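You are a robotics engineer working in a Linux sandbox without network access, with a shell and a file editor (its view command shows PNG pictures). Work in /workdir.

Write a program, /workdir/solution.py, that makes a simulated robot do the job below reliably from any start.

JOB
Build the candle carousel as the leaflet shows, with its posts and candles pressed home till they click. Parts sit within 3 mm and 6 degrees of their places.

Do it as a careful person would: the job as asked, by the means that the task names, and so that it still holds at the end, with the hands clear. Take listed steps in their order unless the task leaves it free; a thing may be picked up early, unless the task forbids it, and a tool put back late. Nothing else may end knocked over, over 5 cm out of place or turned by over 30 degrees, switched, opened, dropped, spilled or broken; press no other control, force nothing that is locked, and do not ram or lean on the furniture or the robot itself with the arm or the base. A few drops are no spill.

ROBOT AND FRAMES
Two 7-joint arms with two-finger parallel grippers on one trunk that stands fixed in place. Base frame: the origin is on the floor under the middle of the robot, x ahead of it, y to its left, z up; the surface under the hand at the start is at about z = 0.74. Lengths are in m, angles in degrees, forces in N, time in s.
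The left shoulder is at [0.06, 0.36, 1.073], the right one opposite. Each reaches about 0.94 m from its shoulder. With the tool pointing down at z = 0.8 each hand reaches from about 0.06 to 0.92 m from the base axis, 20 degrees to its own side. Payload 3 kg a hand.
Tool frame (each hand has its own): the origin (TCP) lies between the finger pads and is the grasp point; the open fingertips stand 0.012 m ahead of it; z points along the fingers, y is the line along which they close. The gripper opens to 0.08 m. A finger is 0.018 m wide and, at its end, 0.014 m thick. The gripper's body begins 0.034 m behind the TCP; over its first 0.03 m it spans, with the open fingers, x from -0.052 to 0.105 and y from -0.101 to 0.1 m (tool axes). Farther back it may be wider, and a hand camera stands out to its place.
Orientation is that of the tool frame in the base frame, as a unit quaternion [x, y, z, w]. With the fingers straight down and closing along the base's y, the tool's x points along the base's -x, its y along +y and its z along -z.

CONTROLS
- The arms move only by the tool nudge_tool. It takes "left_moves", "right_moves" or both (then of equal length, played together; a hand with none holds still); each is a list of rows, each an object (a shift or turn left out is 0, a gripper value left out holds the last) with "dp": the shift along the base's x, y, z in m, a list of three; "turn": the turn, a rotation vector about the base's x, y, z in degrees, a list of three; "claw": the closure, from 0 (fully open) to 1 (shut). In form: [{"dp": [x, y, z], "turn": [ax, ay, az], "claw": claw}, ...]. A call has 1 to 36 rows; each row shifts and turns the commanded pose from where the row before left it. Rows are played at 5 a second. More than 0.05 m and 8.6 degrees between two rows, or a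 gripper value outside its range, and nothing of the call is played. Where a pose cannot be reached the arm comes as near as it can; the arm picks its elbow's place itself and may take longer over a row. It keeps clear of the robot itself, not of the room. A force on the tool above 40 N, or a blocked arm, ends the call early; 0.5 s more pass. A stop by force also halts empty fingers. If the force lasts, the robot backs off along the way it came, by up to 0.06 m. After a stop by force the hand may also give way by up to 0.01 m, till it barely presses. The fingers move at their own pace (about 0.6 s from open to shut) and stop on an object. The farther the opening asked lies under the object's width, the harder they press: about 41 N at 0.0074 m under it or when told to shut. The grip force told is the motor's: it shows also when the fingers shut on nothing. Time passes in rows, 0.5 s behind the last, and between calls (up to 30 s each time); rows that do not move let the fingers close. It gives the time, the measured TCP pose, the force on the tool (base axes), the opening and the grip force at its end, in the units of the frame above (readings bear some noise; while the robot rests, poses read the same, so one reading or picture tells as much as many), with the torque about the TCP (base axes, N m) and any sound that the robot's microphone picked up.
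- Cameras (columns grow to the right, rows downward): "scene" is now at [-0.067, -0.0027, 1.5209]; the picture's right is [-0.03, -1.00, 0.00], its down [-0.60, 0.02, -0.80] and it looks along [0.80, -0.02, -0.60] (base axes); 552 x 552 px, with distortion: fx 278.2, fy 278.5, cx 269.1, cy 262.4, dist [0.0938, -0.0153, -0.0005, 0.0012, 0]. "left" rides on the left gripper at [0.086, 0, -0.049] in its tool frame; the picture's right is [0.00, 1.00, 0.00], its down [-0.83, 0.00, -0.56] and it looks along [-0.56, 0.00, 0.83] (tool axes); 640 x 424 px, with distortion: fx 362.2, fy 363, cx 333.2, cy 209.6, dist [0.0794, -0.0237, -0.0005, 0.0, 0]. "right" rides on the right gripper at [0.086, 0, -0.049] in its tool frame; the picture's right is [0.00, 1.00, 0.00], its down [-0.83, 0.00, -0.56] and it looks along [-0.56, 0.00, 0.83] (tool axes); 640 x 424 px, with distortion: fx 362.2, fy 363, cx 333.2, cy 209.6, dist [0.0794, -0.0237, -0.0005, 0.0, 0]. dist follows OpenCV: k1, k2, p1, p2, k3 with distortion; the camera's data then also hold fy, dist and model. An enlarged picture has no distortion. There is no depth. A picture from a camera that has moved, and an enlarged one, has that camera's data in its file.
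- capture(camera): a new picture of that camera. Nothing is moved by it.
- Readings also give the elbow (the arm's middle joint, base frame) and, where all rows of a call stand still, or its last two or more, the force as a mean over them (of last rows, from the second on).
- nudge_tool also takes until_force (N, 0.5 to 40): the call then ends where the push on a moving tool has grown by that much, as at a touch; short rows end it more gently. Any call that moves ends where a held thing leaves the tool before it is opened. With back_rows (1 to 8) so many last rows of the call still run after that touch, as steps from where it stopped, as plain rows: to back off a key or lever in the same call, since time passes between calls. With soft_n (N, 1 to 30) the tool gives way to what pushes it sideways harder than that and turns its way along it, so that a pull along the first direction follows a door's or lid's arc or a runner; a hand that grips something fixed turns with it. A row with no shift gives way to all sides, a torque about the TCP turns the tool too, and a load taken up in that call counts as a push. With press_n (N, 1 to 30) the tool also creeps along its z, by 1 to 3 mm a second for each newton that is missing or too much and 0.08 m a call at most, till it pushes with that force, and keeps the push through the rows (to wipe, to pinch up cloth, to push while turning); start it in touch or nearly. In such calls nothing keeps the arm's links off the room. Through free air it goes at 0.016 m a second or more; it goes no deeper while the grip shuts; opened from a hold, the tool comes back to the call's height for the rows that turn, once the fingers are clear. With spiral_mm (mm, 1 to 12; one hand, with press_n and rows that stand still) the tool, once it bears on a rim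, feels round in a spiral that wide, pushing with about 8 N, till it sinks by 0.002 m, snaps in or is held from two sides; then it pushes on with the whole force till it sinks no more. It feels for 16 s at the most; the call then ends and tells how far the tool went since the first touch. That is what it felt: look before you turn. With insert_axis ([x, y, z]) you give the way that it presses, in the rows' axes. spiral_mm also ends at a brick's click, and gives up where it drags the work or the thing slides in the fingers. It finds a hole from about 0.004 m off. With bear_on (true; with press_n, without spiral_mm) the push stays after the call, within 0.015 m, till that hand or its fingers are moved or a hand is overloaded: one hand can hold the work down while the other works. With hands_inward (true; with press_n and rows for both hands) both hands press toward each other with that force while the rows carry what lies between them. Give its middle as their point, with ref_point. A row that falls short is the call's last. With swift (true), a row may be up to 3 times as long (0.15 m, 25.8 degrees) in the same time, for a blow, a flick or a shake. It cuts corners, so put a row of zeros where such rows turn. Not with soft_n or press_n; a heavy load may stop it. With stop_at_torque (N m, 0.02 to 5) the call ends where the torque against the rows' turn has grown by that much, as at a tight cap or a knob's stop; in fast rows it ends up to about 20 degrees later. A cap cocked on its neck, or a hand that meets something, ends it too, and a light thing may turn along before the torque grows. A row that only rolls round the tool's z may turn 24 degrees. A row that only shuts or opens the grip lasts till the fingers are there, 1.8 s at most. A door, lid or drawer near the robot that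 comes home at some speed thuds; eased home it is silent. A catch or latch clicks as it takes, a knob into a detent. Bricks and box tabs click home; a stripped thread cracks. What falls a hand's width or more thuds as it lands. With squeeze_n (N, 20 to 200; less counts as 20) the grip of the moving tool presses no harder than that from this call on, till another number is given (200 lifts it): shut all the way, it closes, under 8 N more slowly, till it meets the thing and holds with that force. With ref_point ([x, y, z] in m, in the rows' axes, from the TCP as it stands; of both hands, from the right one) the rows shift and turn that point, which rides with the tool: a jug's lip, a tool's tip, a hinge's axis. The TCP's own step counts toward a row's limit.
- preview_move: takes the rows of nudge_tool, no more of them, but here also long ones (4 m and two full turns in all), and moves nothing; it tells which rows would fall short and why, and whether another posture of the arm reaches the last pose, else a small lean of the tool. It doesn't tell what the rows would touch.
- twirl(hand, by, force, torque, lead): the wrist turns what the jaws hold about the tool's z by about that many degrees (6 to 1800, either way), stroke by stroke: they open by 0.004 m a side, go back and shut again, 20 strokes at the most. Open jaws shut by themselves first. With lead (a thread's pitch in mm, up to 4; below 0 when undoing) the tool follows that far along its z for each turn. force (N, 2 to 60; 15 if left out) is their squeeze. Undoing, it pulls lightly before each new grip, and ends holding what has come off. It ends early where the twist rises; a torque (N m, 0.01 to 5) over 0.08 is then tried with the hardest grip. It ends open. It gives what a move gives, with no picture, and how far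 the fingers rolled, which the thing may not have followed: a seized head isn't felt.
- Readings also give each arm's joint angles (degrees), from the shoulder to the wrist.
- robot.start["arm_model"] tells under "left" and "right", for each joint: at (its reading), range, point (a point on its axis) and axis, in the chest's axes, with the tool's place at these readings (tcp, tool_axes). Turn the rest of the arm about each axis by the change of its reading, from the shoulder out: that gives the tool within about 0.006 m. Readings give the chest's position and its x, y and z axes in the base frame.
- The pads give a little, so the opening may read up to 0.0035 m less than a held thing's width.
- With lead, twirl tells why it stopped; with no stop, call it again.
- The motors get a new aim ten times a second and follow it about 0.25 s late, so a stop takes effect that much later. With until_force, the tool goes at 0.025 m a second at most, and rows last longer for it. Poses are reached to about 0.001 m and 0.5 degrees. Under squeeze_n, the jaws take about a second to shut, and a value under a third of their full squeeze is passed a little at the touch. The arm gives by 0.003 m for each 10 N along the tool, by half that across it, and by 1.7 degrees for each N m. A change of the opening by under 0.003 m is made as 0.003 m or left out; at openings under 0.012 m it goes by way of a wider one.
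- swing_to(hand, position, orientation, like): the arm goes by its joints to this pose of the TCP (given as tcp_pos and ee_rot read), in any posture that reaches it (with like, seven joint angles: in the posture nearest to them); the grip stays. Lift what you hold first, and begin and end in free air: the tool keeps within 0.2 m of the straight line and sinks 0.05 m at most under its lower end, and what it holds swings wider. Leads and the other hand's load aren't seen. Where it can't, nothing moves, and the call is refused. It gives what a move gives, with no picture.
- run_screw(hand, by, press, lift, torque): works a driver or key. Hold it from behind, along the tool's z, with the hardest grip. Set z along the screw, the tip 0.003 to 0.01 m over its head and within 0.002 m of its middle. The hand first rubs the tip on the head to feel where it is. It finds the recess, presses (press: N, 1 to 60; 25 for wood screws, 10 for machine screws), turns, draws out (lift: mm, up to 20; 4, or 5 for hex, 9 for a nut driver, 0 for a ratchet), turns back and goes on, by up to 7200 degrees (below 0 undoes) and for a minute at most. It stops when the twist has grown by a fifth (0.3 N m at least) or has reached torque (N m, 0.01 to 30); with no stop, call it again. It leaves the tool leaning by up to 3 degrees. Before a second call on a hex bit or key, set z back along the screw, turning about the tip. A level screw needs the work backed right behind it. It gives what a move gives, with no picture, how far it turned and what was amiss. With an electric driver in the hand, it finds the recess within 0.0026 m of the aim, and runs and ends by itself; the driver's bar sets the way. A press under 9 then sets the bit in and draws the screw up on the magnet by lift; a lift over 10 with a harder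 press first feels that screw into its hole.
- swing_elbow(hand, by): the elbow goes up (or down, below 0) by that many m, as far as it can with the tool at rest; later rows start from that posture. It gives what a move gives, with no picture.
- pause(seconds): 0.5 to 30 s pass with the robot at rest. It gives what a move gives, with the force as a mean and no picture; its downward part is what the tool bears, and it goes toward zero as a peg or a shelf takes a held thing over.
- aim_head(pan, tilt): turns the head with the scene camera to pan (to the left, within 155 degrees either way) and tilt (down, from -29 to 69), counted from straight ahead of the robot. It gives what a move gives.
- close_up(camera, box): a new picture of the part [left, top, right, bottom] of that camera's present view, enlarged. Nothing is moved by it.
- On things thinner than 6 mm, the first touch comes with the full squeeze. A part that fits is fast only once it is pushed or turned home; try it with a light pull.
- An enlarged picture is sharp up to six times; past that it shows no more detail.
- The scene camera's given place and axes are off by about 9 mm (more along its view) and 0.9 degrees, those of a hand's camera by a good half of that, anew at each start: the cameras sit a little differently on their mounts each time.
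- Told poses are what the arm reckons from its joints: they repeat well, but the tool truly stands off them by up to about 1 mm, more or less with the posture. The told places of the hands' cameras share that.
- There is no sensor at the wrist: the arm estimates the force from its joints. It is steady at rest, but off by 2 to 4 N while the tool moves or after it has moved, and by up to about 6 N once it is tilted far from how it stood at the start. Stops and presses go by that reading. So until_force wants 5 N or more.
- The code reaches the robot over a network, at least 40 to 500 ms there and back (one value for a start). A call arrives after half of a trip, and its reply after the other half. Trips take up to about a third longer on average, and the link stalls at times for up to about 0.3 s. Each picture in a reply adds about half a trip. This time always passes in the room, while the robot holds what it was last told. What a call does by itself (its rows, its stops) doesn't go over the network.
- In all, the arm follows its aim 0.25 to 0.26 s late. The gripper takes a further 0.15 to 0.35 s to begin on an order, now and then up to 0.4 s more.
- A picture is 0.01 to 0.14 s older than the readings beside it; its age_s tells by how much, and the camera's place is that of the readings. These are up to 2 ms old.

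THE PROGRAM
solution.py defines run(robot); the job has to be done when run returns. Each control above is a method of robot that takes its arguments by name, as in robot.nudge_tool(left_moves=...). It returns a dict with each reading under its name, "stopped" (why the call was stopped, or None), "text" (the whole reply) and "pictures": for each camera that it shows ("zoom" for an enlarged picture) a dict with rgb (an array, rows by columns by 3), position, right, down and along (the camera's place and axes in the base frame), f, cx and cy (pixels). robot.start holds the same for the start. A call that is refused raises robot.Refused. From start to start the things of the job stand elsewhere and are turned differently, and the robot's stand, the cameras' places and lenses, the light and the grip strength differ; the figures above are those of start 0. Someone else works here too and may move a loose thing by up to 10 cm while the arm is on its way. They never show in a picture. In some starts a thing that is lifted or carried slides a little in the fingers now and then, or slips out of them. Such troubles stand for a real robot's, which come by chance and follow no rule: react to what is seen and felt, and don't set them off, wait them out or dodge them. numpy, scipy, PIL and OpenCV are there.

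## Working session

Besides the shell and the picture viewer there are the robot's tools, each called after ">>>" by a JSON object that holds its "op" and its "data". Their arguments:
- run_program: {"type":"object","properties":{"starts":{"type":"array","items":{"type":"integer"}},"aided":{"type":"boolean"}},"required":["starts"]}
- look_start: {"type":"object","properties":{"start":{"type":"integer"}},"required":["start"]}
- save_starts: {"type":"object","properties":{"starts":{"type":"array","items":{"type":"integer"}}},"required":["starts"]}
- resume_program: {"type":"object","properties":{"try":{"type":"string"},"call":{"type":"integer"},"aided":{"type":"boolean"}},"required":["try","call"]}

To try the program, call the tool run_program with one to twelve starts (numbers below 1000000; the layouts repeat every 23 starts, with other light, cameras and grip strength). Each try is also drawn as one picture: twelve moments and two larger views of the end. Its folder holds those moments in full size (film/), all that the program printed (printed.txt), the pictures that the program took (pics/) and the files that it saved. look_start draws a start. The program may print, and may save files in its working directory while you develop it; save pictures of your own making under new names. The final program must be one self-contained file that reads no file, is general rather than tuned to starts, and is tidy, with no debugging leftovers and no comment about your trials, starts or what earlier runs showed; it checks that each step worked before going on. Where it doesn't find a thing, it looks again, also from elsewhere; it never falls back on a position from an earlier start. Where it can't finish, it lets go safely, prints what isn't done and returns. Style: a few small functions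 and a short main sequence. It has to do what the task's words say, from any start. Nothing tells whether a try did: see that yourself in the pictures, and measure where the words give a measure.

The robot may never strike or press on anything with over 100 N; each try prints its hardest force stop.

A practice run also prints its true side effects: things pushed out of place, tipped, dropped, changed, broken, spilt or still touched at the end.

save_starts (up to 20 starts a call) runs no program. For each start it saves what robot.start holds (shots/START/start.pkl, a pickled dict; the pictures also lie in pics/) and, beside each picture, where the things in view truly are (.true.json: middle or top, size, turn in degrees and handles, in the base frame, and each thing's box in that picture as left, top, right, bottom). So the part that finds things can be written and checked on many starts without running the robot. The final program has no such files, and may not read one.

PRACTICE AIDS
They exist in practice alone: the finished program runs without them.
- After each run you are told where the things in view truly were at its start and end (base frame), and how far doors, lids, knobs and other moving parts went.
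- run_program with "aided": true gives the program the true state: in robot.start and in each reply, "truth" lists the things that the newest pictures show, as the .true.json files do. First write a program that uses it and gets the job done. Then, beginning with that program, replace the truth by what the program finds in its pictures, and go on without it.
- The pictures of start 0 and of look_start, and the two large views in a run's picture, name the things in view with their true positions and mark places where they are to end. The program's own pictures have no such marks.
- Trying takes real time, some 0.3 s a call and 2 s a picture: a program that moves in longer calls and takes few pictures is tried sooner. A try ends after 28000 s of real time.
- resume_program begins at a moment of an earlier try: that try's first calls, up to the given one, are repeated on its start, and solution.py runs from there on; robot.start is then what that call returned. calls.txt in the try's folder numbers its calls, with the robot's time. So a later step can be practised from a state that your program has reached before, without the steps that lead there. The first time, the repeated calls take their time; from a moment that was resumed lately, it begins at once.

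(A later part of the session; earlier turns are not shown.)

```bash
cd /workdir; ls -la; ls src runs shots; cat src/a_geometry.py
```

```text
total 108
drwxr-xr-x  7 agent agent 4096 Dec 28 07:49 .
drwxr-xr-x 22 root  root  4096 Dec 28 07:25 ..
-rw-r--r--  1 agent agent  256 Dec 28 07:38 MR.npy
-rw-r--r--  1 agent agent 1512 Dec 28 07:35 cal1.py
-rw-r--r--  1 agent agent 2122 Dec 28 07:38 cal2.py
-rw-r--r--  1 agent agent 4384 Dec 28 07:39 cal3.py
-rw-r--r--  1 agent agent  555 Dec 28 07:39 cal4.py
-rw-r--r--  1 agent agent 2486 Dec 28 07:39 cal5.py
-rw-r--r--  1 agent agent 2493 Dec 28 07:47 cal6.py
-rw-r--r--  1 agent agent 1340 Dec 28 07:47 cal7.py
-rw-r--r--  1 agent agent 2060 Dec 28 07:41 col.py
-rw-r--r--  1 agent agent 2724 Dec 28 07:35 devfit.py
-rw-r--r--  1 agent agent 1828 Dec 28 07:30 devlib.py
-rw-r--r--  1 agent agent 1330 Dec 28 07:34 dv.py
-rw-r--r--  1 agent agent  578 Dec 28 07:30 mont.py
-rw-r--r--  1 agent agent 1416 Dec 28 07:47 p5.npy
-rw-r--r--  1 agent agent  336 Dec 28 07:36 p_cal.npy
drwxr-xr-x  2 agent agent 4096 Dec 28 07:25 pics
drwxr-xr-x  9 agent agent 4096 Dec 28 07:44 runs
drwxr-xr-x 14 agent agent 4096 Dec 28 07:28 shots
-rw-r--r--  1 agent agent 3857 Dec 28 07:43 solution.py
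drwxr-xr-x  2 agent agent 4096 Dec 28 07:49 src
drwxr-xr-x  3 agent agent 4096 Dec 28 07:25 start0
-rw-r--r--  1 agent agent 1253 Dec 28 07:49 t_search.py
-rw-r--r--  1 agent agent 6862 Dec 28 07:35 vis.py
runs:
002_start0
003_start0
004_start0
005_start0
006_start0
007_start0
008_start0

shots:
0
1
10
11
2
3
4
5
6
7
8
9

src:
a_geometry.py
b_vision.py
"""Builds the candle carousel in the order of its leaflet.

The parts are found by fitting their outlines to the hand cameras' pictures. Over its seat, a held
part and the work are measured in the same picture; the part is then lowered by feel and checked.
"""
import itertools
from dataclasses import dataclass

import cv2
import numpy as np
from numpy.linalg import inv, norm
from scipy.optimize import least_squares
from scipy.spatial.transform import Rotation

MM = 0.001
TABLE = 0.74
MAT = TABLE + 6 * MM
TABLE_AREA = (0.38, 1.0), (-0.62, 0.70)


class Trouble(Exception):
    """A step did not go as it should."""


# ---------------------------------------------------------------- poses (4 x 4 matrices)

def frame(position=(0, 0, 0), rotation=np.eye(3)):
    pose = np.eye(4)
    pose[:3, :3], pose[:3, 3] = rotation, position
    return pose


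def turned(axis, degrees):
    return frame(rotation=Rotation.from_euler(axis, degrees, degrees=True).as_matrix())


def twist(step):
    return frame(step[:3], Rotation.from_rotvec(step[3:]).as_matrix())


def raised(pose, height):
    return frame((0, 0, height)) @ pose


def apply(pose, points):
    return np.asarray(points, float) @ pose[:3, :3].T + pose[:3, 3]


def apart(a, b):
    return norm(a[:3, 3] - b[:3, 3])


def lean(a, b=np.eye(4)):
    """The angle between the z axes of two poses, in degrees."""
    return np.degrees(np.arccos(np.clip(a[:3, 2] @ b[:3, 2], -1, 1)))


def tool_attitude(yaw, pitch):
    """Fingers down, then swung forward by pitch; at yaw 0 the camera is on the robot's side."""
    return turned("z", yaw) @ turned("y", 180 - pitch)


def around(radius, count, first=0):
    angles = np.radians(first + np.arange(count) * 360 / count)
    return radius * np.c_[np.cos(angles), np.sin(angles)]


def grid(*axes):
    return np.array(list(itertools.product(*axes)))


# ---------------------------------------------------------------- shapes

def spread(rows, counts):
    """Each row repeated count times, with evenly spaced shares between 0 and 1."""
    counts = np.ceil(counts).astype(int)
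    index = np.repeat(np.arange(len(rows)), counts)
    rank = np.arange(len(index)) - np.repeat(np.cumsum(counts) - counts, counts)
    return rows[index], (rank + 0.5) / counts[index]


def box(x, y, z, pose=np.eye(4)):
    """A box from its spans in mm, as (pose of its middle, half sizes)."""
    low, high = np.array([x, y, z]).T * MM
    return pose @ frame((low + high) / 2), abs(high - low) / 2


SOFT = "no visible rim"


class Shape:
    """Turned profiles (x, y, [(radius, z), ...]), further rims and straight edges in mm, and boxes."""

    def __init__(self, lathes=(), rims=(), lines=(), boxes=()):
        cones = [(x, y, *a[:2], *b[:2]) for x, y, profile in lathes
                 for a, b in zip(profile, profile[1:]) if b[1] > a[1]]
        rims = [(x, y, *a) for x, y, profile in lathes for a in profile if SOFT not in a] + list(rims)
        self.cones = np.reshape(cones, (-1, 6)) * MM
        self.rims = np.reshape(rims, (-1, 4)) * MM
        self.lines = np.reshape(lines, (-1, 2, 3)) * MM
        self.boxes = [(inv(pose), half) for pose, half in boxes]
        self.cloud = np.vstack([self.fixed_edges(5 * MM)[0], self.skin(5 * MM)]
                               + [apply(pose, grid(*[(-1, 1)] * 3) * half) for pose, half in boxes])

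    def skin(self, spacing):
        cones, share = spread(self.cones, (self.cones[:, 5] - self.cones[:, 3]) / spacing)
        levels = np.c_[cones[:, :2], cones[:, 2:4] + share[:, None] * (cones[:, 4:] - cones[:, 2:4])]
        return self.circles(levels, spacing)[0]

    @staticmethod
    def circles(rims, spacing):
        rims, share = spread(rims, np.clip(2 * np.pi * rims[:, 2] / spacing, 10, 140))
        x, y, r, z = rims.T
        c, s = np.cos(2 * np.pi * share), np.sin(2 * np.pi * share)
        return np.c_[x + r * c, y + r * s, z], np.c_[-s, c, 0 * c]

    def fixed_edges(self, spacing):
        points, along = self.circles(self.rims, spacing)
        lines, share = spread(self.lines, norm(self.lines[:, 1] - self.lines[:, 0], axis=1) / spacing)
        way = lines[:, 1] - lines[:, 0]
        return (np.vstack([points, lines[:, 0] + share[:, None] * way]),
                np.vstack([along, way / norm(way, axis=1)[:, None]]))

    def edges(self, eye, spacing):
        """Points on the edges that show from eye, and the edges' directions."""
        edges = [self.fixed_edges(spacing)]
        cones, share = spread(self.cones, (self.cones[:, 5] - self.cones[:, 3]) / spacing / 1.5)
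        x, y, r0, z0, r1, z1 = cones.T
        slope, r, z = (r1 - r0) / (z1 - z0), r0 + share * (r1 - r0), z0 + share * (z1 - z0)
        graze = (r0 + slope * (eye[2] - z0)) / np.hypot(eye[0] - x, eye[1] - y)
        real = abs(graze) < 1
        for side in (-1, 1):
            angle = np.arctan2(eye[1] - y, eye[0] - x) + side * np.arccos(np.clip(graze, -1, 1))
            c, s = np.cos(angle), np.sin(angle)
            edges.append((np.c_[x + r * c, y + r * s, z][real], np.c_[slope * c, slope * s, 1 + 0 * c][real]))
        points, along = (np.vstack(column) for column in zip(*edges))
        shown = ~self.hides(points, eye, -0.12 * MM)
        return points[shown], along[shown]

    def hides(self, points, eye, grow):
        """Which points lie behind the shape, swollen by grow, as seen from eye."""
        x, y, r0, z0, r1, z1 = self.cones.T
        px, py, pz = points.T[:, :, None]
        dx, dy, dz = (eye - points + 1e-9).T[:, :, None]
        ends = np.array([z0 - grow - pz, z1 + grow - pz]) / dz
        near, far = np.maximum(ends.min(0), 0), np.minimum(ends.max(0), 1)
        slope = (r1 - r0) / (z1 - z0)
        r, dr = r0 + grow + slope * (pz - z0), slope * dz
        a = dx * dx + dy * dy - dr * dr
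        b = (px - x) * dx + (py - y) * dy - r * dr
        c = (px - x) ** 2 + (py - y) ** 2 - r * r
        deepest = np.min([(a * t + 2 * b) * t + c for t in (near, far, np.clip(-b / a, near, far))], axis=0)
        hidden = ((far > near) & (deepest < 0)).any(1)
        for to_box, half in self.boxes:
            start = apply(to_box, points)
            ends = np.array([-half - grow - start, half + grow - start]) / (apply(to_box, eye) - start + 1e-9)
            hidden |= np.maximum(ends.min(0).max(1), 0) < np.minimum(ends.max(0).min(1), 1)
        return hidden

    def distance(self, points):
        """The least distance from the points to the shape's boxes."""
        gaps = [np.maximum(abs(apply(to_box, points)) - half, 0) for to_box, half in self.boxes]
        return np.sqrt(min((gap * gap).sum(1).min(initial=1) for gap in gaps))


def hand_shape(opening):
    """The gripper with its camera and wrist, in the tool frame."""
    boxes = [box((-21, 21), (-104, 104), (-70, -34)), box((-27, 27), (-104, 104), (-135, -70)),
             box((-52, -21), (-18, 18), (-90, -50)), box((76, 117), (-17, 17), (-92, -62)),
             box((93, 108), (-17, 17), (-62, -52)), box((27, 76), (-6, 6), (-110, -78)),
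             box((-48, 70), (-70, 70), (-260, -112))]
    for side in (-1, 1):
        pad = side * (opening / MM / 2 + np.array([0, 14, 7, 27]))
        boxes += [box((-9, 9), pad[:2], (-10, 12)), box((-11, 11), pad[2:], (-34, -10))]
    return Shape(boxes=boxes)


# ---------------------------------------------------------------- the kit

@dataclass(eq=False)
class Kind:
    name: str
    shape: Shape
    colours: tuple        # the first is the most telling
    count: int = 1
    fold: int = 0         # turns that leave it the same; 0: any
    grip: float = 0       # height of the grasp over its foot
    width: float = 0      # its thickness there
    lead: float = 0       # how far it goes on after meeting its seat
    clicks: bool = False
    topples: bool = False


def base_shape():
    disc = [(104, 0, SOFT), (106, 4, SOFT), (106, 16, SOFT), (103, 20)]
    pin = [(8, 20), (8, 24), (2.9, 24, SOFT), (2.9, 35, SOFT), (2, 36, SOFT)]
    cup = [(15, 22, SOFT), (16, 23), (10.5, 23, SOFT), (10.5, 37)]
    dowel = [(3.9, 20, SOFT), (3.9, 32.8), (2.7, 34, SOFT)]
    return Shape([(0, 0, disc), (0, 0, pin)] + [(x, y, cup) for x, y in around(86, 4)]
                 + [(x, y, dowel) for x, y in around(66, 4, 45)])


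def turntable_shape():
    peg = [(2.9, 6, SOFT), (2.9, 13), (2, 14, SOFT)]
    return Shape([(0, 0, [(46, 0), (46, 6), (11, 6), (11, 30)])] + [(x, y, peg) for x, y in around(31, 3)],
                 rims=[(0, 0, 3.5, 30)])


def cross_shape():
    arms = [turned("z", yaw) for yaw in range(0, 360, 90)]
    return Shape([(0, 0, [(14, 0, SOFT), (14, 24)])] + [(x, y, [(11, 0), (11, 10)]) for x, y in around(66, 4)],
                 lines=[apply(arm, [(14, y, 9.1), (56, y, 9.1)]) for arm in arms for y in (-6.8, 6.8)],
                 boxes=[box((12, 57), (-6.6, 6.6), (0, 9), arm) for arm in arms])


def wheel_shape():
    spokes = [turned("z", yaw) for yaw in range(0, 360, 45)]
    sides = [(20, 5.6, 13), (88, 15.3, 18.1)], [(20, -5.6, 9.1), (88, -15.3, 4)]
    blade = frame((0, 0, 10.5 * MM)) @ turned("x", 25)
    return Shape([(0, 0, [(16, 0, SOFT), (16, 22), (12, 22, SOFT), (12, 40), (6, 46)])],
                 lines=[apply(spoke, side) for spoke in spokes for side in sides],
                 boxes=[box(x, (-y, y), (-0.3, 0.3), spoke @ blade) for spoke in spokes
                        for x, y in (((16, 45), 5), ((45, 70), 9.5), ((70, 102), 13.5))])


def turned_shape(*profile):
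    return Shape([(0, 0, profile)])


BASE = Kind("base", base_shape(), ("brown", "brass", "wood"), fold=4, grip=37 * MM, width=21 * MM)
TURNTABLE = Kind("turntable", turntable_shape(), ("wood", "brown"), fold=3,
                 grip=25 * MM, width=22 * MM, lead=12 * MM)
FIR = Kind("fir", turned_shape((11, 0, SOFT), (11, 10, SOFT), (13, 11.3), (8.2, 24, SOFT), (10.6, 25.3),
                               (6.3, 36.5, SOFT), (7.6, 38.6), (1, 55, SOFT)),
           ("green",), count=2, grip=28 * MM, width=22 * MM, lead=8 * MM, topples=True)
SNOWMAN = Kind("snowman", turned_shape((11, 0), (11, 12, SOFT), (12.1, 16.6, SOFT), (12.1, 22.3, SOFT), (8.4, 29),
                                       (8.4, 32), (8.7, 34.3, SOFT), (8.7, 39, SOFT), (7, 43, SOFT), (9, 43),
                                       (9, 45), (6, 45, SOFT), (6, 54)),
               ("grey", "red"), grip=25 * MM, width=24 * MM, lead=8 * MM, topples=True)
POST = Kind("post", turned_shape((10.5, 0), (10.5, 16), (8, 16, SOFT), (8, 20, SOFT), (9.1, 22.8), (8, 25, SOFT),
                                 (8, 99, SOFT), (10.5, 99), (10.5, 105), (3.9, 105), (3.9, 115), (2, 117, SOFT)),
            ("wood",), count=4, grip=88 * MM, width=16 * MM, lead=14 * MM, clicks=True, topples=True)
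CROSS = Kind("cross", cross_shape(), ("brown",), fold=4, grip=22 * MM, width=28 * MM, lead=12 * MM)
SPINDLE = Kind("spindle", turned_shape((2, 0, SOFT), (2.9, 1), (2.9, 116, SOFT), (8, 116), (8, 132),
                                       (2.9, 132, SOFT), (2.9, 148.8), (1.8, 150, SOFT)),
               ("brass", "wood"), grip=126 * MM, width=16 * MM, lead=109 * MM, topples=True)
CANDLE = Kind("candle", turned_shape((7, 0), (7, 64), (2, 70, SOFT), (0.6, 70, SOFT), (0.6, 76, SOFT)),
              ("red",), count=4, grip=56 * MM, width=14 * MM, lead=14 * MM, clicks=True, topples=True)
WHEEL = Kind("vane wheel", wheel_shape(), ("wood", "brown"), fold=8, grip=35 * MM, width=24 * MM, lead=18 * MM)
KIT = BASE, TURNTABLE, WHEEL, CROSS, POST, CANDLE, FIR, SPINDLE, SNOWMAN


class Part:
    """A part whose pose is kept relative to what carries it: another part, a hand or nothing."""

    def __init__(self, kind, pose):
        self.kind, self.shape = kind, kind.shape
        self.carrier, self.local = None, pose

    @property
    def pose(self):
        return self.local if self.carrier is None else self.carrier.pose @ self.local

    @pose.setter
    def pose(self, pose):
        self.local = pose if self.carrier is None else inv(self.carrier.pose) @ pose

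    def pass_to(self, carrier):
        pose = self.pose
        self.carrier = carrier
        self.pose = pose
```

```bash
cd /workdir; cat src/b_vision.py; cat t_search.py; cat devlib.py; cat solution.py | tail -80
```

```text
# ---------------------------------------------------------------- seeing

def colour_masks(rgb, white):
    red, green, blue = np.log(cv2.GaussianBlur(rgb.astype(np.float32), (0, 0), 1) + 4).transpose(2, 0, 1)
    a, b = red - green - white[0], green - blue - white[1]
    return {"wood": (a > 0.08) & (a < 0.33) & (b > a + 0.03) & (b < 0.65),
            "brown": (a > 0.32) & (a < 0.8) & (b > 0.15) & (b < 0.7),
            "brass": (a > 0.1) & (b > 0.6),
            "green": (a < -0.2) & (b > 0.3),
            "red": (a > 0.7) & (b < 0.4),
            "grey": (abs(a) < 0.13) & (abs(b) < 0.11)}


def white_point(rgb):
    """The colour cast of a picture that shows much of the pale table."""
    red, green, blue = np.log(cv2.GaussianBlur(rgb.astype(np.float32), (0, 0), 2) + 4).transpose(2, 0, 1)
    casts = np.dstack([red - green, green - blue])
    pale = (abs(casts - (0, 0.07)) < 0.17).all(2) & (green > np.median(green))
    return np.median(casts[pale], axis=0) if pale.any() else np.zeros(2)


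class View:
    """A picture with its camera's pose and lens."""

    def __init__(self, picture, pose, white):
        self.pose = pose
        self.lens = picture["f"], picture.get("fy", picture["f"]), picture["cx"], picture["cy"]
        self.distortion = picture.get("dist", [0] * 5)
        self.size = np.array(picture["rgb"].shape[1::-1])
        self.image = cv2.GaussianBlur(picture["rgb"].astype(np.float32), (0, 0), 0.7)
        self.masks = colour_masks(picture["rgb"], white)

    def pixels(self, points):
        p = apply(inv(self.pose), points)
        x, y = np.clip(p[..., :2] / np.maximum(p[..., 2:], MM), -1.5, 1.5).T
        k1, k2, p1, p2, k3 = self.distortion
        q = x * x + y * y
        gain = 1 + q * (k1 + q * (k2 + q * k3))
        fx, fy, cx, cy = self.lens
        return np.array([cx + fx * (x * gain + 2 * p1 * x * y + p2 * (q + 2 * x * x)),
                         cy + fy * (y * gain + p1 * (q + 2 * y * y) + 2 * p2 * x * y)]).T

    def inside(self, uv):
        return ((uv > 3) & (uv < self.size - 4)).all(-1)

    def lookup(self, image, uv):
        u, v = np.clip(np.round(uv), 0, self.size - 1).astype(int).T
        return image[v, u].T

    def tint(self, colours):
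        """Where one of the colours is at most three pixels away."""
        mask = np.any([self.masks[colour] for colour in colours], axis=0).astype(np.uint8)
        return cv2.dilate(mask, np.ones((7, 7), np.uint8))

    def outline(self, shape, pose, screens=(), spacing=1.5 * MM):
        """The visible edge points of a shape, their pixels and normals, and their share of all."""
        eye = self.pose[:3, 3]
        points, along = shape.edges(apply(inv(pose), eye), spacing)
        points, along = apply(pose, points), along @ pose[:3, :3].T
        uv = self.pixels(points)
        shown = self.inside(uv)
        for screen in screens:
            back = inv(screen.pose)
            shown[shown] = ~screen.shape.hides(apply(back, points[shown]), apply(back, eye), MM)
        tangent = self.pixels(points + 1e-4 * along) - uv
        normal = tangent[:, ::-1] * (1, -1) / (norm(tangent, axis=1)[:, None] + 1e-12)
        return points[shown], uv[shown], normal[shown], shown.mean()

    def edges_near(self, uv, normal, reach):
        """Offset and clearness (0 to 1) of the best colour step along each normal, within reach pixels."""
        t = np.arange(-reach - 1, reach + 1.01, 0.5)
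        line = uv[:, None] + t[:, None] * normal[:, None]
        aside = normal[:, None, ::-1] * (1, -1)
        profile = np.mean([cv2.remap(self.image, (line + k * aside).astype(np.float32), None, cv2.INTER_CUBIC,
                                     borderMode=cv2.BORDER_REPLICATE) for k in (-1, 0, 1)], axis=0)
        slope = norm(profile[:, 2:] - profile[:, :-2], axis=2) / np.sqrt(profile.mean((1, 2)) + 8)[:, None]
        a, b, c, t = slope[:, :-2], slope[:, 1:-1], slope[:, 2:], t[2:-2]
        merit = ((b >= a) & (b > c)) * np.minimum(b, 1 + b / 10) * np.exp(-(t / reach) ** 2)
        best = np.arange(len(uv)), merit.argmax(1)
        a, b, c, found = a[best], b[best], c[best], merit[best] > 0
        offset = t[best[1]] + found * 0.25 * (a - c) / np.minimum(a - 2 * b + c, -1e-6)
        return offset, found * np.clip((b - 0.2) / 0.5, 0, 1)

    def edge_maps(self, colours):
        """For eight directions, how much each pixel lies near such an edge of these colours."""
        gx, gy = (cv2.Sobel(self.image, -1, dx, 1 - dx) / 8 for dx in (1, 0))
        whole, tint = (gx * gx + gy * gy).sum(2) + 1e-3, self.tint(colours)
        maps = []
        for c, s in around(1, 16)[:8]:
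            energy = ((c * gx + s * gy) ** 2).sum(2)
            clear = np.clip(np.sqrt(energy / (self.image.mean(2) + 8)) / 0.7 - 0.3, 0, 1)
            response = (clear * (energy / whole) ** 3 * tint).astype(np.float32)
            maps.append(cv2.GaussianBlur(cv2.dilate(response, np.ones((3, 3))), (0, 0), 1))
        return np.array(maps)


def agreement(views, kind, pose, screens):
    """The share of a part's visible outline that the pictures bear out; None if too little shows."""
    marks = []
    for view in views:
        _, uv, normal, share = view.outline(kind.shape, pose, [view.hand] + screens)
        if share > 0.25:
            offset, clear = view.edges_near(uv, normal, 2)
            marks.append(np.mean(clear * np.exp(-(offset / 1.3) ** 2) * view.lookup(view.tint(kind.colours), uv)))
    return np.mean(marks) if marks else None


def fit(views, members, pivot, freedom, screens, reaches=(6, 4, 3, 2, 2, 2)):
    """The rigid move that lays the outlines of members [(shape, pose)] on the pictures' edges.

    freedom: the likely size of that move along and about the axes of pivot, in mm and degrees.
    """
    scale = np.r_[np.multiply(freedom[:3], MM), np.radians(freedom[3:])]
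    state = np.zeros(6)

    def move(values):
        return pivot @ twist(values * scale) @ inv(pivot)

    for reach in reaches:
        matrix, pull = np.eye(6), -state
        probes = [move(state + 1e-3 * axis) @ inv(move(state)) for axis in np.eye(6)]
        for view, (shape, pose) in itertools.product(views, members):
            points, uv, normal, _ = view.outline(shape, move(state) @ pose, [view.hand] + screens)
            if len(uv):
                offset, clear = view.edges_near(uv, normal, reach)
                weight = clear / (1 + (3 * offset / reach) ** 2) / reach ** 2
                slopes = np.array([((view.pixels(apply(p, points)) - uv) * normal).sum(1) for p in probes]) * 1e3
                matrix, pull = matrix + slopes * weight @ slopes.T, pull + slopes @ (weight * offset)
        state = state + np.linalg.solve(matrix, pull)
    return move(state)


def fit_resting(views, kind, pose, screens, rise=3):
    """The pose of a part that rests near pose, and how well the pictures agree with it."""
    tilt = 4 if kind is SPINDLE or lean(pose) > 45 else 0.7
    pivot = frame(apply(pose, (0, 0, kind.grip / 2)))
    pose = fit(views, [(kind.shape, pose)], pivot, (4, 4, rise, tilt, tilt, 8), screens) @ pose
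    return pose, agreement(views, kind, pose, screens)


def attitudes(kind, fallen):
    """Poses in which a part may rest on a surface, with its middle over the origin."""
    if fallen:
        flat = frame((0, 0, kind.shape.cones[:, 2].max())) @ turned("y", 90)
        middle = frame((0, 0, -kind.shape.cones[:, 5].max() / 2))
        return [turned("z", yaw) @ flat @ middle for yaw in range(0, 360, 8)]
    if kind.fold:
        return [turned("z", yaw) for yaw in np.arange(0, 360 / kind.fold, 12 if kind is TURNTABLE else 4.5)]
    return [np.eye(4)]


def search(view, kind, area=TABLE_AREA, fallen=False, keep=8):
    """Likely poses of a kind of part within an area, as (agreement, pose), the best first."""
    cell, maps, rough = 0.04, view.edge_maps(kind.colours), []
    shifts = grid(*[np.linspace(-cell / 2, cell / 2, 19)] * 2)
    level = TABLE if kind is BASE else MAT
    for x, y in grid(*(np.arange(low, high + cell / 2, cell) for low, high in area)):
        about = view.pixels(np.c_[shifts * 1.5 + (x, y), np.full(len(shifts), level + 0.015)])
        if not view.lookup(view.masks[kind.colours[0]], about[view.inside(about)]).any():
            continue
        for attitude in attitudes(kind, fallen):
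            pose = frame((x, y, level)) @ attitude
            points, uv, normal, share = view.outline(kind.shape, pose, [view.hand], 4 * MM)
            if share < 0.55:
                continue
            slopes = np.stack([view.pixels(points + MM * axis) - uv for axis in np.eye(3)[:2]], 1) / MM
            u, v = np.clip(np.round(uv[:, None] + shifts @ slopes), 0, view.size - 1).astype(int).T
            direction = np.round(np.arctan2(normal[:, 1], normal[:, 0]) / np.pi * 8).astype(int) % 8
            marks = maps[direction, v, u].mean(1)
            rough.append((marks.max(), frame((*shifts[marks.argmax()], 0)) @ pose))
    chosen = []
    for _, pose in sorted(rough, key=lambda entry: -entry[0]):
        if len(chosen) < keep and all(apart(pose, other) > 0.012 for other in chosen):
            chosen.append(pose)
    fitted = [fit_resting([view], kind, pose, [], rise=6) for pose in chosen]
    return sorted(((mark or 0, pose) for pose, mark in fitted), key=lambda entry: -entry[0])


import pickle,json,time,sys,types
exec(open('src/a_geometry.py').read()+open('src/b_vision.py').read())
np.set_printoptions(precision=1,suppress=True,linewidth=200)
for s in map(int,sys.argv[1:]):
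    st=pickle.load(open(f'shots/{s}/start.pkl','rb'));T=json.load(open(f'shots/{s}/pics/000_scene.true.json'))['things']
    for h in('left','right'):
        c=st['pictures'][h];v=View(c,frame(c['position'],np.c_[c['right'],c['down'],c['along']]),white_point(c['rgb']))
        v.hand=types.SimpleNamespace(shape=hand_shape(.08),pose=frame(st[h+'_tcp_pos'],Rotation.from_quat(st[h+'_ee_rot']).as_matrix()))
        t0=time.time();out=''
        for k in KIT:
            if (h=='left')==(k in(WHEEL,CANDLE)) and k is not BASE: continue
            r=search(v,k);tr=np.array([t['centre'] for t in T if k.name in t['name']])
            d=[norm(tr[:,:2]-p[:2,3],axis=1).min() for m,p in r]
            good=[];seen=[]
            for (m,p),e in zip(r,d):
                j=norm(tr[:,:2]-p[:2,3],axis=1).argmin()
                if e<.018 and j not in seen: good.append(round(m*100));seen.append(j)
            out+=f" {k.name[:5]} {good}/{max([round(m*100) for (m,p),e in zip(r,d) if e>=.018],default=0)}"
        print(s,h[0],out,'%.0fs'%(time.time()-t0))
import numpy as np, pickle
from scipy.spatial.transform import Rotation as Rot
DOWN=Rot.from_quat([0,1,0,0])
class D:
    def __init__(s,robot):
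        s.r=robot; s.last=robot.start
    def pose(s,h):
        return np.array(s.last[h+'_tcp_pos']), Rot.from_quat(s.last[h+'_ee_rot'])
    def go(s,h,p,R=None,claw=None,step=0.04,**kw):
        p0,R0=s.pose(h)
        dp=np.array(p)-p0
        rv=np.zeros(3) if R is None else np.degrees((R*R0.inv()).as_rotvec())
        n=int(max(1,np.ceil(np.linalg.norm(dp)/step),np.ceil(np.linalg.norm(rv)/8)))
        row={'dp':list(dp/n),'turn':list(rv/n)}
        if claw is not None: row['claw']=claw
        s.last=s.r.nudge_tool(**{h+'_moves':[row]*n},**kw)
        if s.last['stopped']: print('STOP',s.last['stopped'])
        return s.last
def ori(yaw=0,pitch=0):
    return Rot.from_euler('z',yaw,degrees=True)*Rot.from_euler('y',-pitch,degrees=True)*DOWN
def proj(c,P):
    d=np.atleast_2d(P)-np.array(c['position'])
    x=d@np.array(c['right']);y=d@np.array(c['down']);z=d@np.array(c['along'])
    x=x/z;y=y/z
    if 'dist' in c:
        k1,k2,p1,p2,k3=c['dist'];r=x*x+y*y;g=1+k1*r+k2*r*r+k3*r**3
        x,y=x*g+2*p1*x*y+p2*(r+2*x*x),y*g+p1*(r+2*y*y)+2*p2*x*y
    return np.c_[c['cx']+c['f']*x,c['cy']+c.get('fy',c['f'])*y]
def zoom(robot,h,c,centre,size,label=''):
    P=np.array([[i,j,k] for i in(-.5,.5) for j in(-.5,.5) for k in(-.5,.5)])*size+centre
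    uv=proj(c,P);lo=uv.min(0)-4;hi=uv.max(0)+4
    box=[int(max(0,lo[0])),int(max(0,lo[1])),int(min(639,hi[0])),int(min(423,hi[1]))]
    try:
        r=robot.close_up(camera=h,box=box);print(label,box,r['text']);return r['pictures']['zoom']
    except robot.Refused as e: print(label,box,'refused',e)
def look(d,h,cam,R):
    d.go(h,np.array(cam)-R.apply([0.086,0,-0.049]),R)
    return d.r.capture(camera=h)['pictures'][h]
import numpy as np, pickle
from scipy.spatial.transform import Rotation as Rot
DOWN=Rot.from_quat([0,1,0,0])
class D:
    def __init__(s,robot):
        s.r=robot; s.last=robot.start
    def pose(s,h):
        return np.array(s.last[h+'_tcp_pos']), Rot.from_quat(s.last[h+'_ee_rot'])
    def go(s,h,p,R=None,claw=None,step=0.04,**kw):
        p0,R0=s.pose(h)
        dp=np.array(p)-p0
        rv=np.zeros(3) if R is None else np.degrees((R*R0.inv()).as_rotvec())
        n=int(max(1,np.ceil(np.linalg.norm(dp)/step),np.ceil(np.linalg.norm(rv)/8)))
        row={'dp':list(dp/n),'turn':list(rv/n)}
        if claw is not None: row['claw']=claw
        s.last=s.r.nudge_tool(**{h+'_moves':[row]*n},**kw)
        if s.last['stopped']: print('STOP',s.last['stopped'])
        return s.last
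def ori(yaw=0,pitch=0):
    return Rot.from_euler('z',yaw,degrees=True)*Rot.from_euler('y',-pitch,degrees=True)*DOWN
def proj(c,P):
    d=np.atleast_2d(P)-np.array(c['position'])
    x=d@np.array(c['right']);y=d@np.array(c['down']);z=d@np.array(c['along'])
    x=x/z;y=y/z
    if 'dist' in c:
        k1,k2,p1,p2,k3=c['dist'];r=x*x+y*y;g=1+k1*r+k2*r*r+k3*r**3
        x,y=x*g+2*p1*x*y+p2*(r+2*x*x),y*g+p1*(r+2*y*y)+2*p2*x*y
    return np.c_[c['cx']+c['f']*x,c['cy']+c.get('fy',c['f'])*y]
def zoom(robot,h,c,centre,size,label=''):
    P=np.array([[i,j,k] for i in(-.5,.5) for j in(-.5,.5) for k in(-.5,.5)])*size+centre
    uv=proj(c,P);lo=uv.min(0)-4;hi=uv.max(0)+4
    box=[int(max(0,lo[0])),int(max(0,lo[1])),int(min(639,hi[0])),int(min(423,hi[1]))]
    try:
        r=robot.close_up(camera=h,box=box);print(label,box,r['text']);return r['pictures']['zoom']
    except robot.Refused as e: print(label,box,'refused',e)
def look(d,h,cam,R):
    d.go(h,np.array(cam)-R.apply([0.086,0,-0.049]),R)
    return d.r.capture(camera=h)['pictures'][h]
import re
def run(robot):
    d=D(robot);F=open('out.txt','w')
    def show(l,r=None):
        if r is not None: d.last=r
        r=d.last;print(l,r['t'],r[h+'_tcp_pos'],r[h+'_contact_force'],r[h+'_gripper_width'],r[h+'_grasp_force'],(r['stopped'] or '')[:70],[x for x in r['text'].split('\n') if re.search('sound|click|hear',x)],file=F,flush=True)
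    def rows(l,R,**k): show(l,robot.nudge_tool(**{h+'_moves':R},**k))
    def truth(n):
        r=robot.capture(camera='scene');print([(t['centre'],t['yaw'],t['tilt'],t['foot_top_z']) for t in r['truth'] if n in t['name']],file=F,flush=True)
    B=np.array([.657,.0242,0]);u=lambda a:np.array([np.cos(np.radians(a-2.6)),np.sin(np.radians(a-2.6)),0]);Z=np.array([0,0,1.])
    h='left'
    d.go('right',[0.40,-0.42,1.08])
    P=np.array([.815,.38,.746+.087])
    d.go(h,P+Z*.1,ori(),claw=0.5);d.go(h,P);d.go(h,P);rows('close',[{'claw':1}]);d.go(h,P+Z*.09);show('up')
    Q=B+.066*u(135)+Z*(.76+.087)
    d.go(h,Q+Z*.08);d.go(h,Q+Z*.02);d.go(h,Q+Z*.02);show('hover %s'%Q)
    robot.capture(camera='left')
    for i in range(13): rows('down',[{'dp':[0,0,-0.002]}])
    for i in range(3): rows('down',[{'dp':[0,0,-0.002]}])
    rows('open',[{'claw':0.5}]);rows('up',[{'dp':[0,0,0.04]}]*3);d.go(h,[.4,.42,1.08]);truth('post')
    h='right'
    P=np.array([.565,-.17,.746+.056])
    d.go(h,P+Z*.1,ori(),claw=0.5);d.go(h,P);d.go(h,P);rows('close',[{'claw':1}]);d.go(h,P+Z*.09);show('up')
    Q=B+.086*u(270)+Z*(.777+.056)
    d.go(h,Q+Z*.08);d.go(h,Q+Z*.004);d.go(h,Q+Z*.004);show('hover %s'%Q)
    robot.capture(camera='right')
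    for i in range(14): rows('down',[{'dp':[0,0,-0.002]}])
    rows('open',[{'claw':0.5}]);rows('up',[{'dp':[0,0,0.04]}]*3)
    P=B+.086*u(180)+Z*.777
    d.go(h,P+Z*.15,ori(45));truth('candle');d.go(h,P);show('lo')
    rows('close',[{'claw':1}])
    rows('drag',[{'dp':[-0.008,0,0]}]*5)
    rows('drag',[{'dp':[-0.008,0,0]}]*5)
    rows('turn',[{'turn':[0,0,-5]}]*8,ref_point=[0.086,0,0])
    rows('open',[{'claw':0.5}])
    rows('up',[{'dp':[0,0,0.04]}]*4)
```

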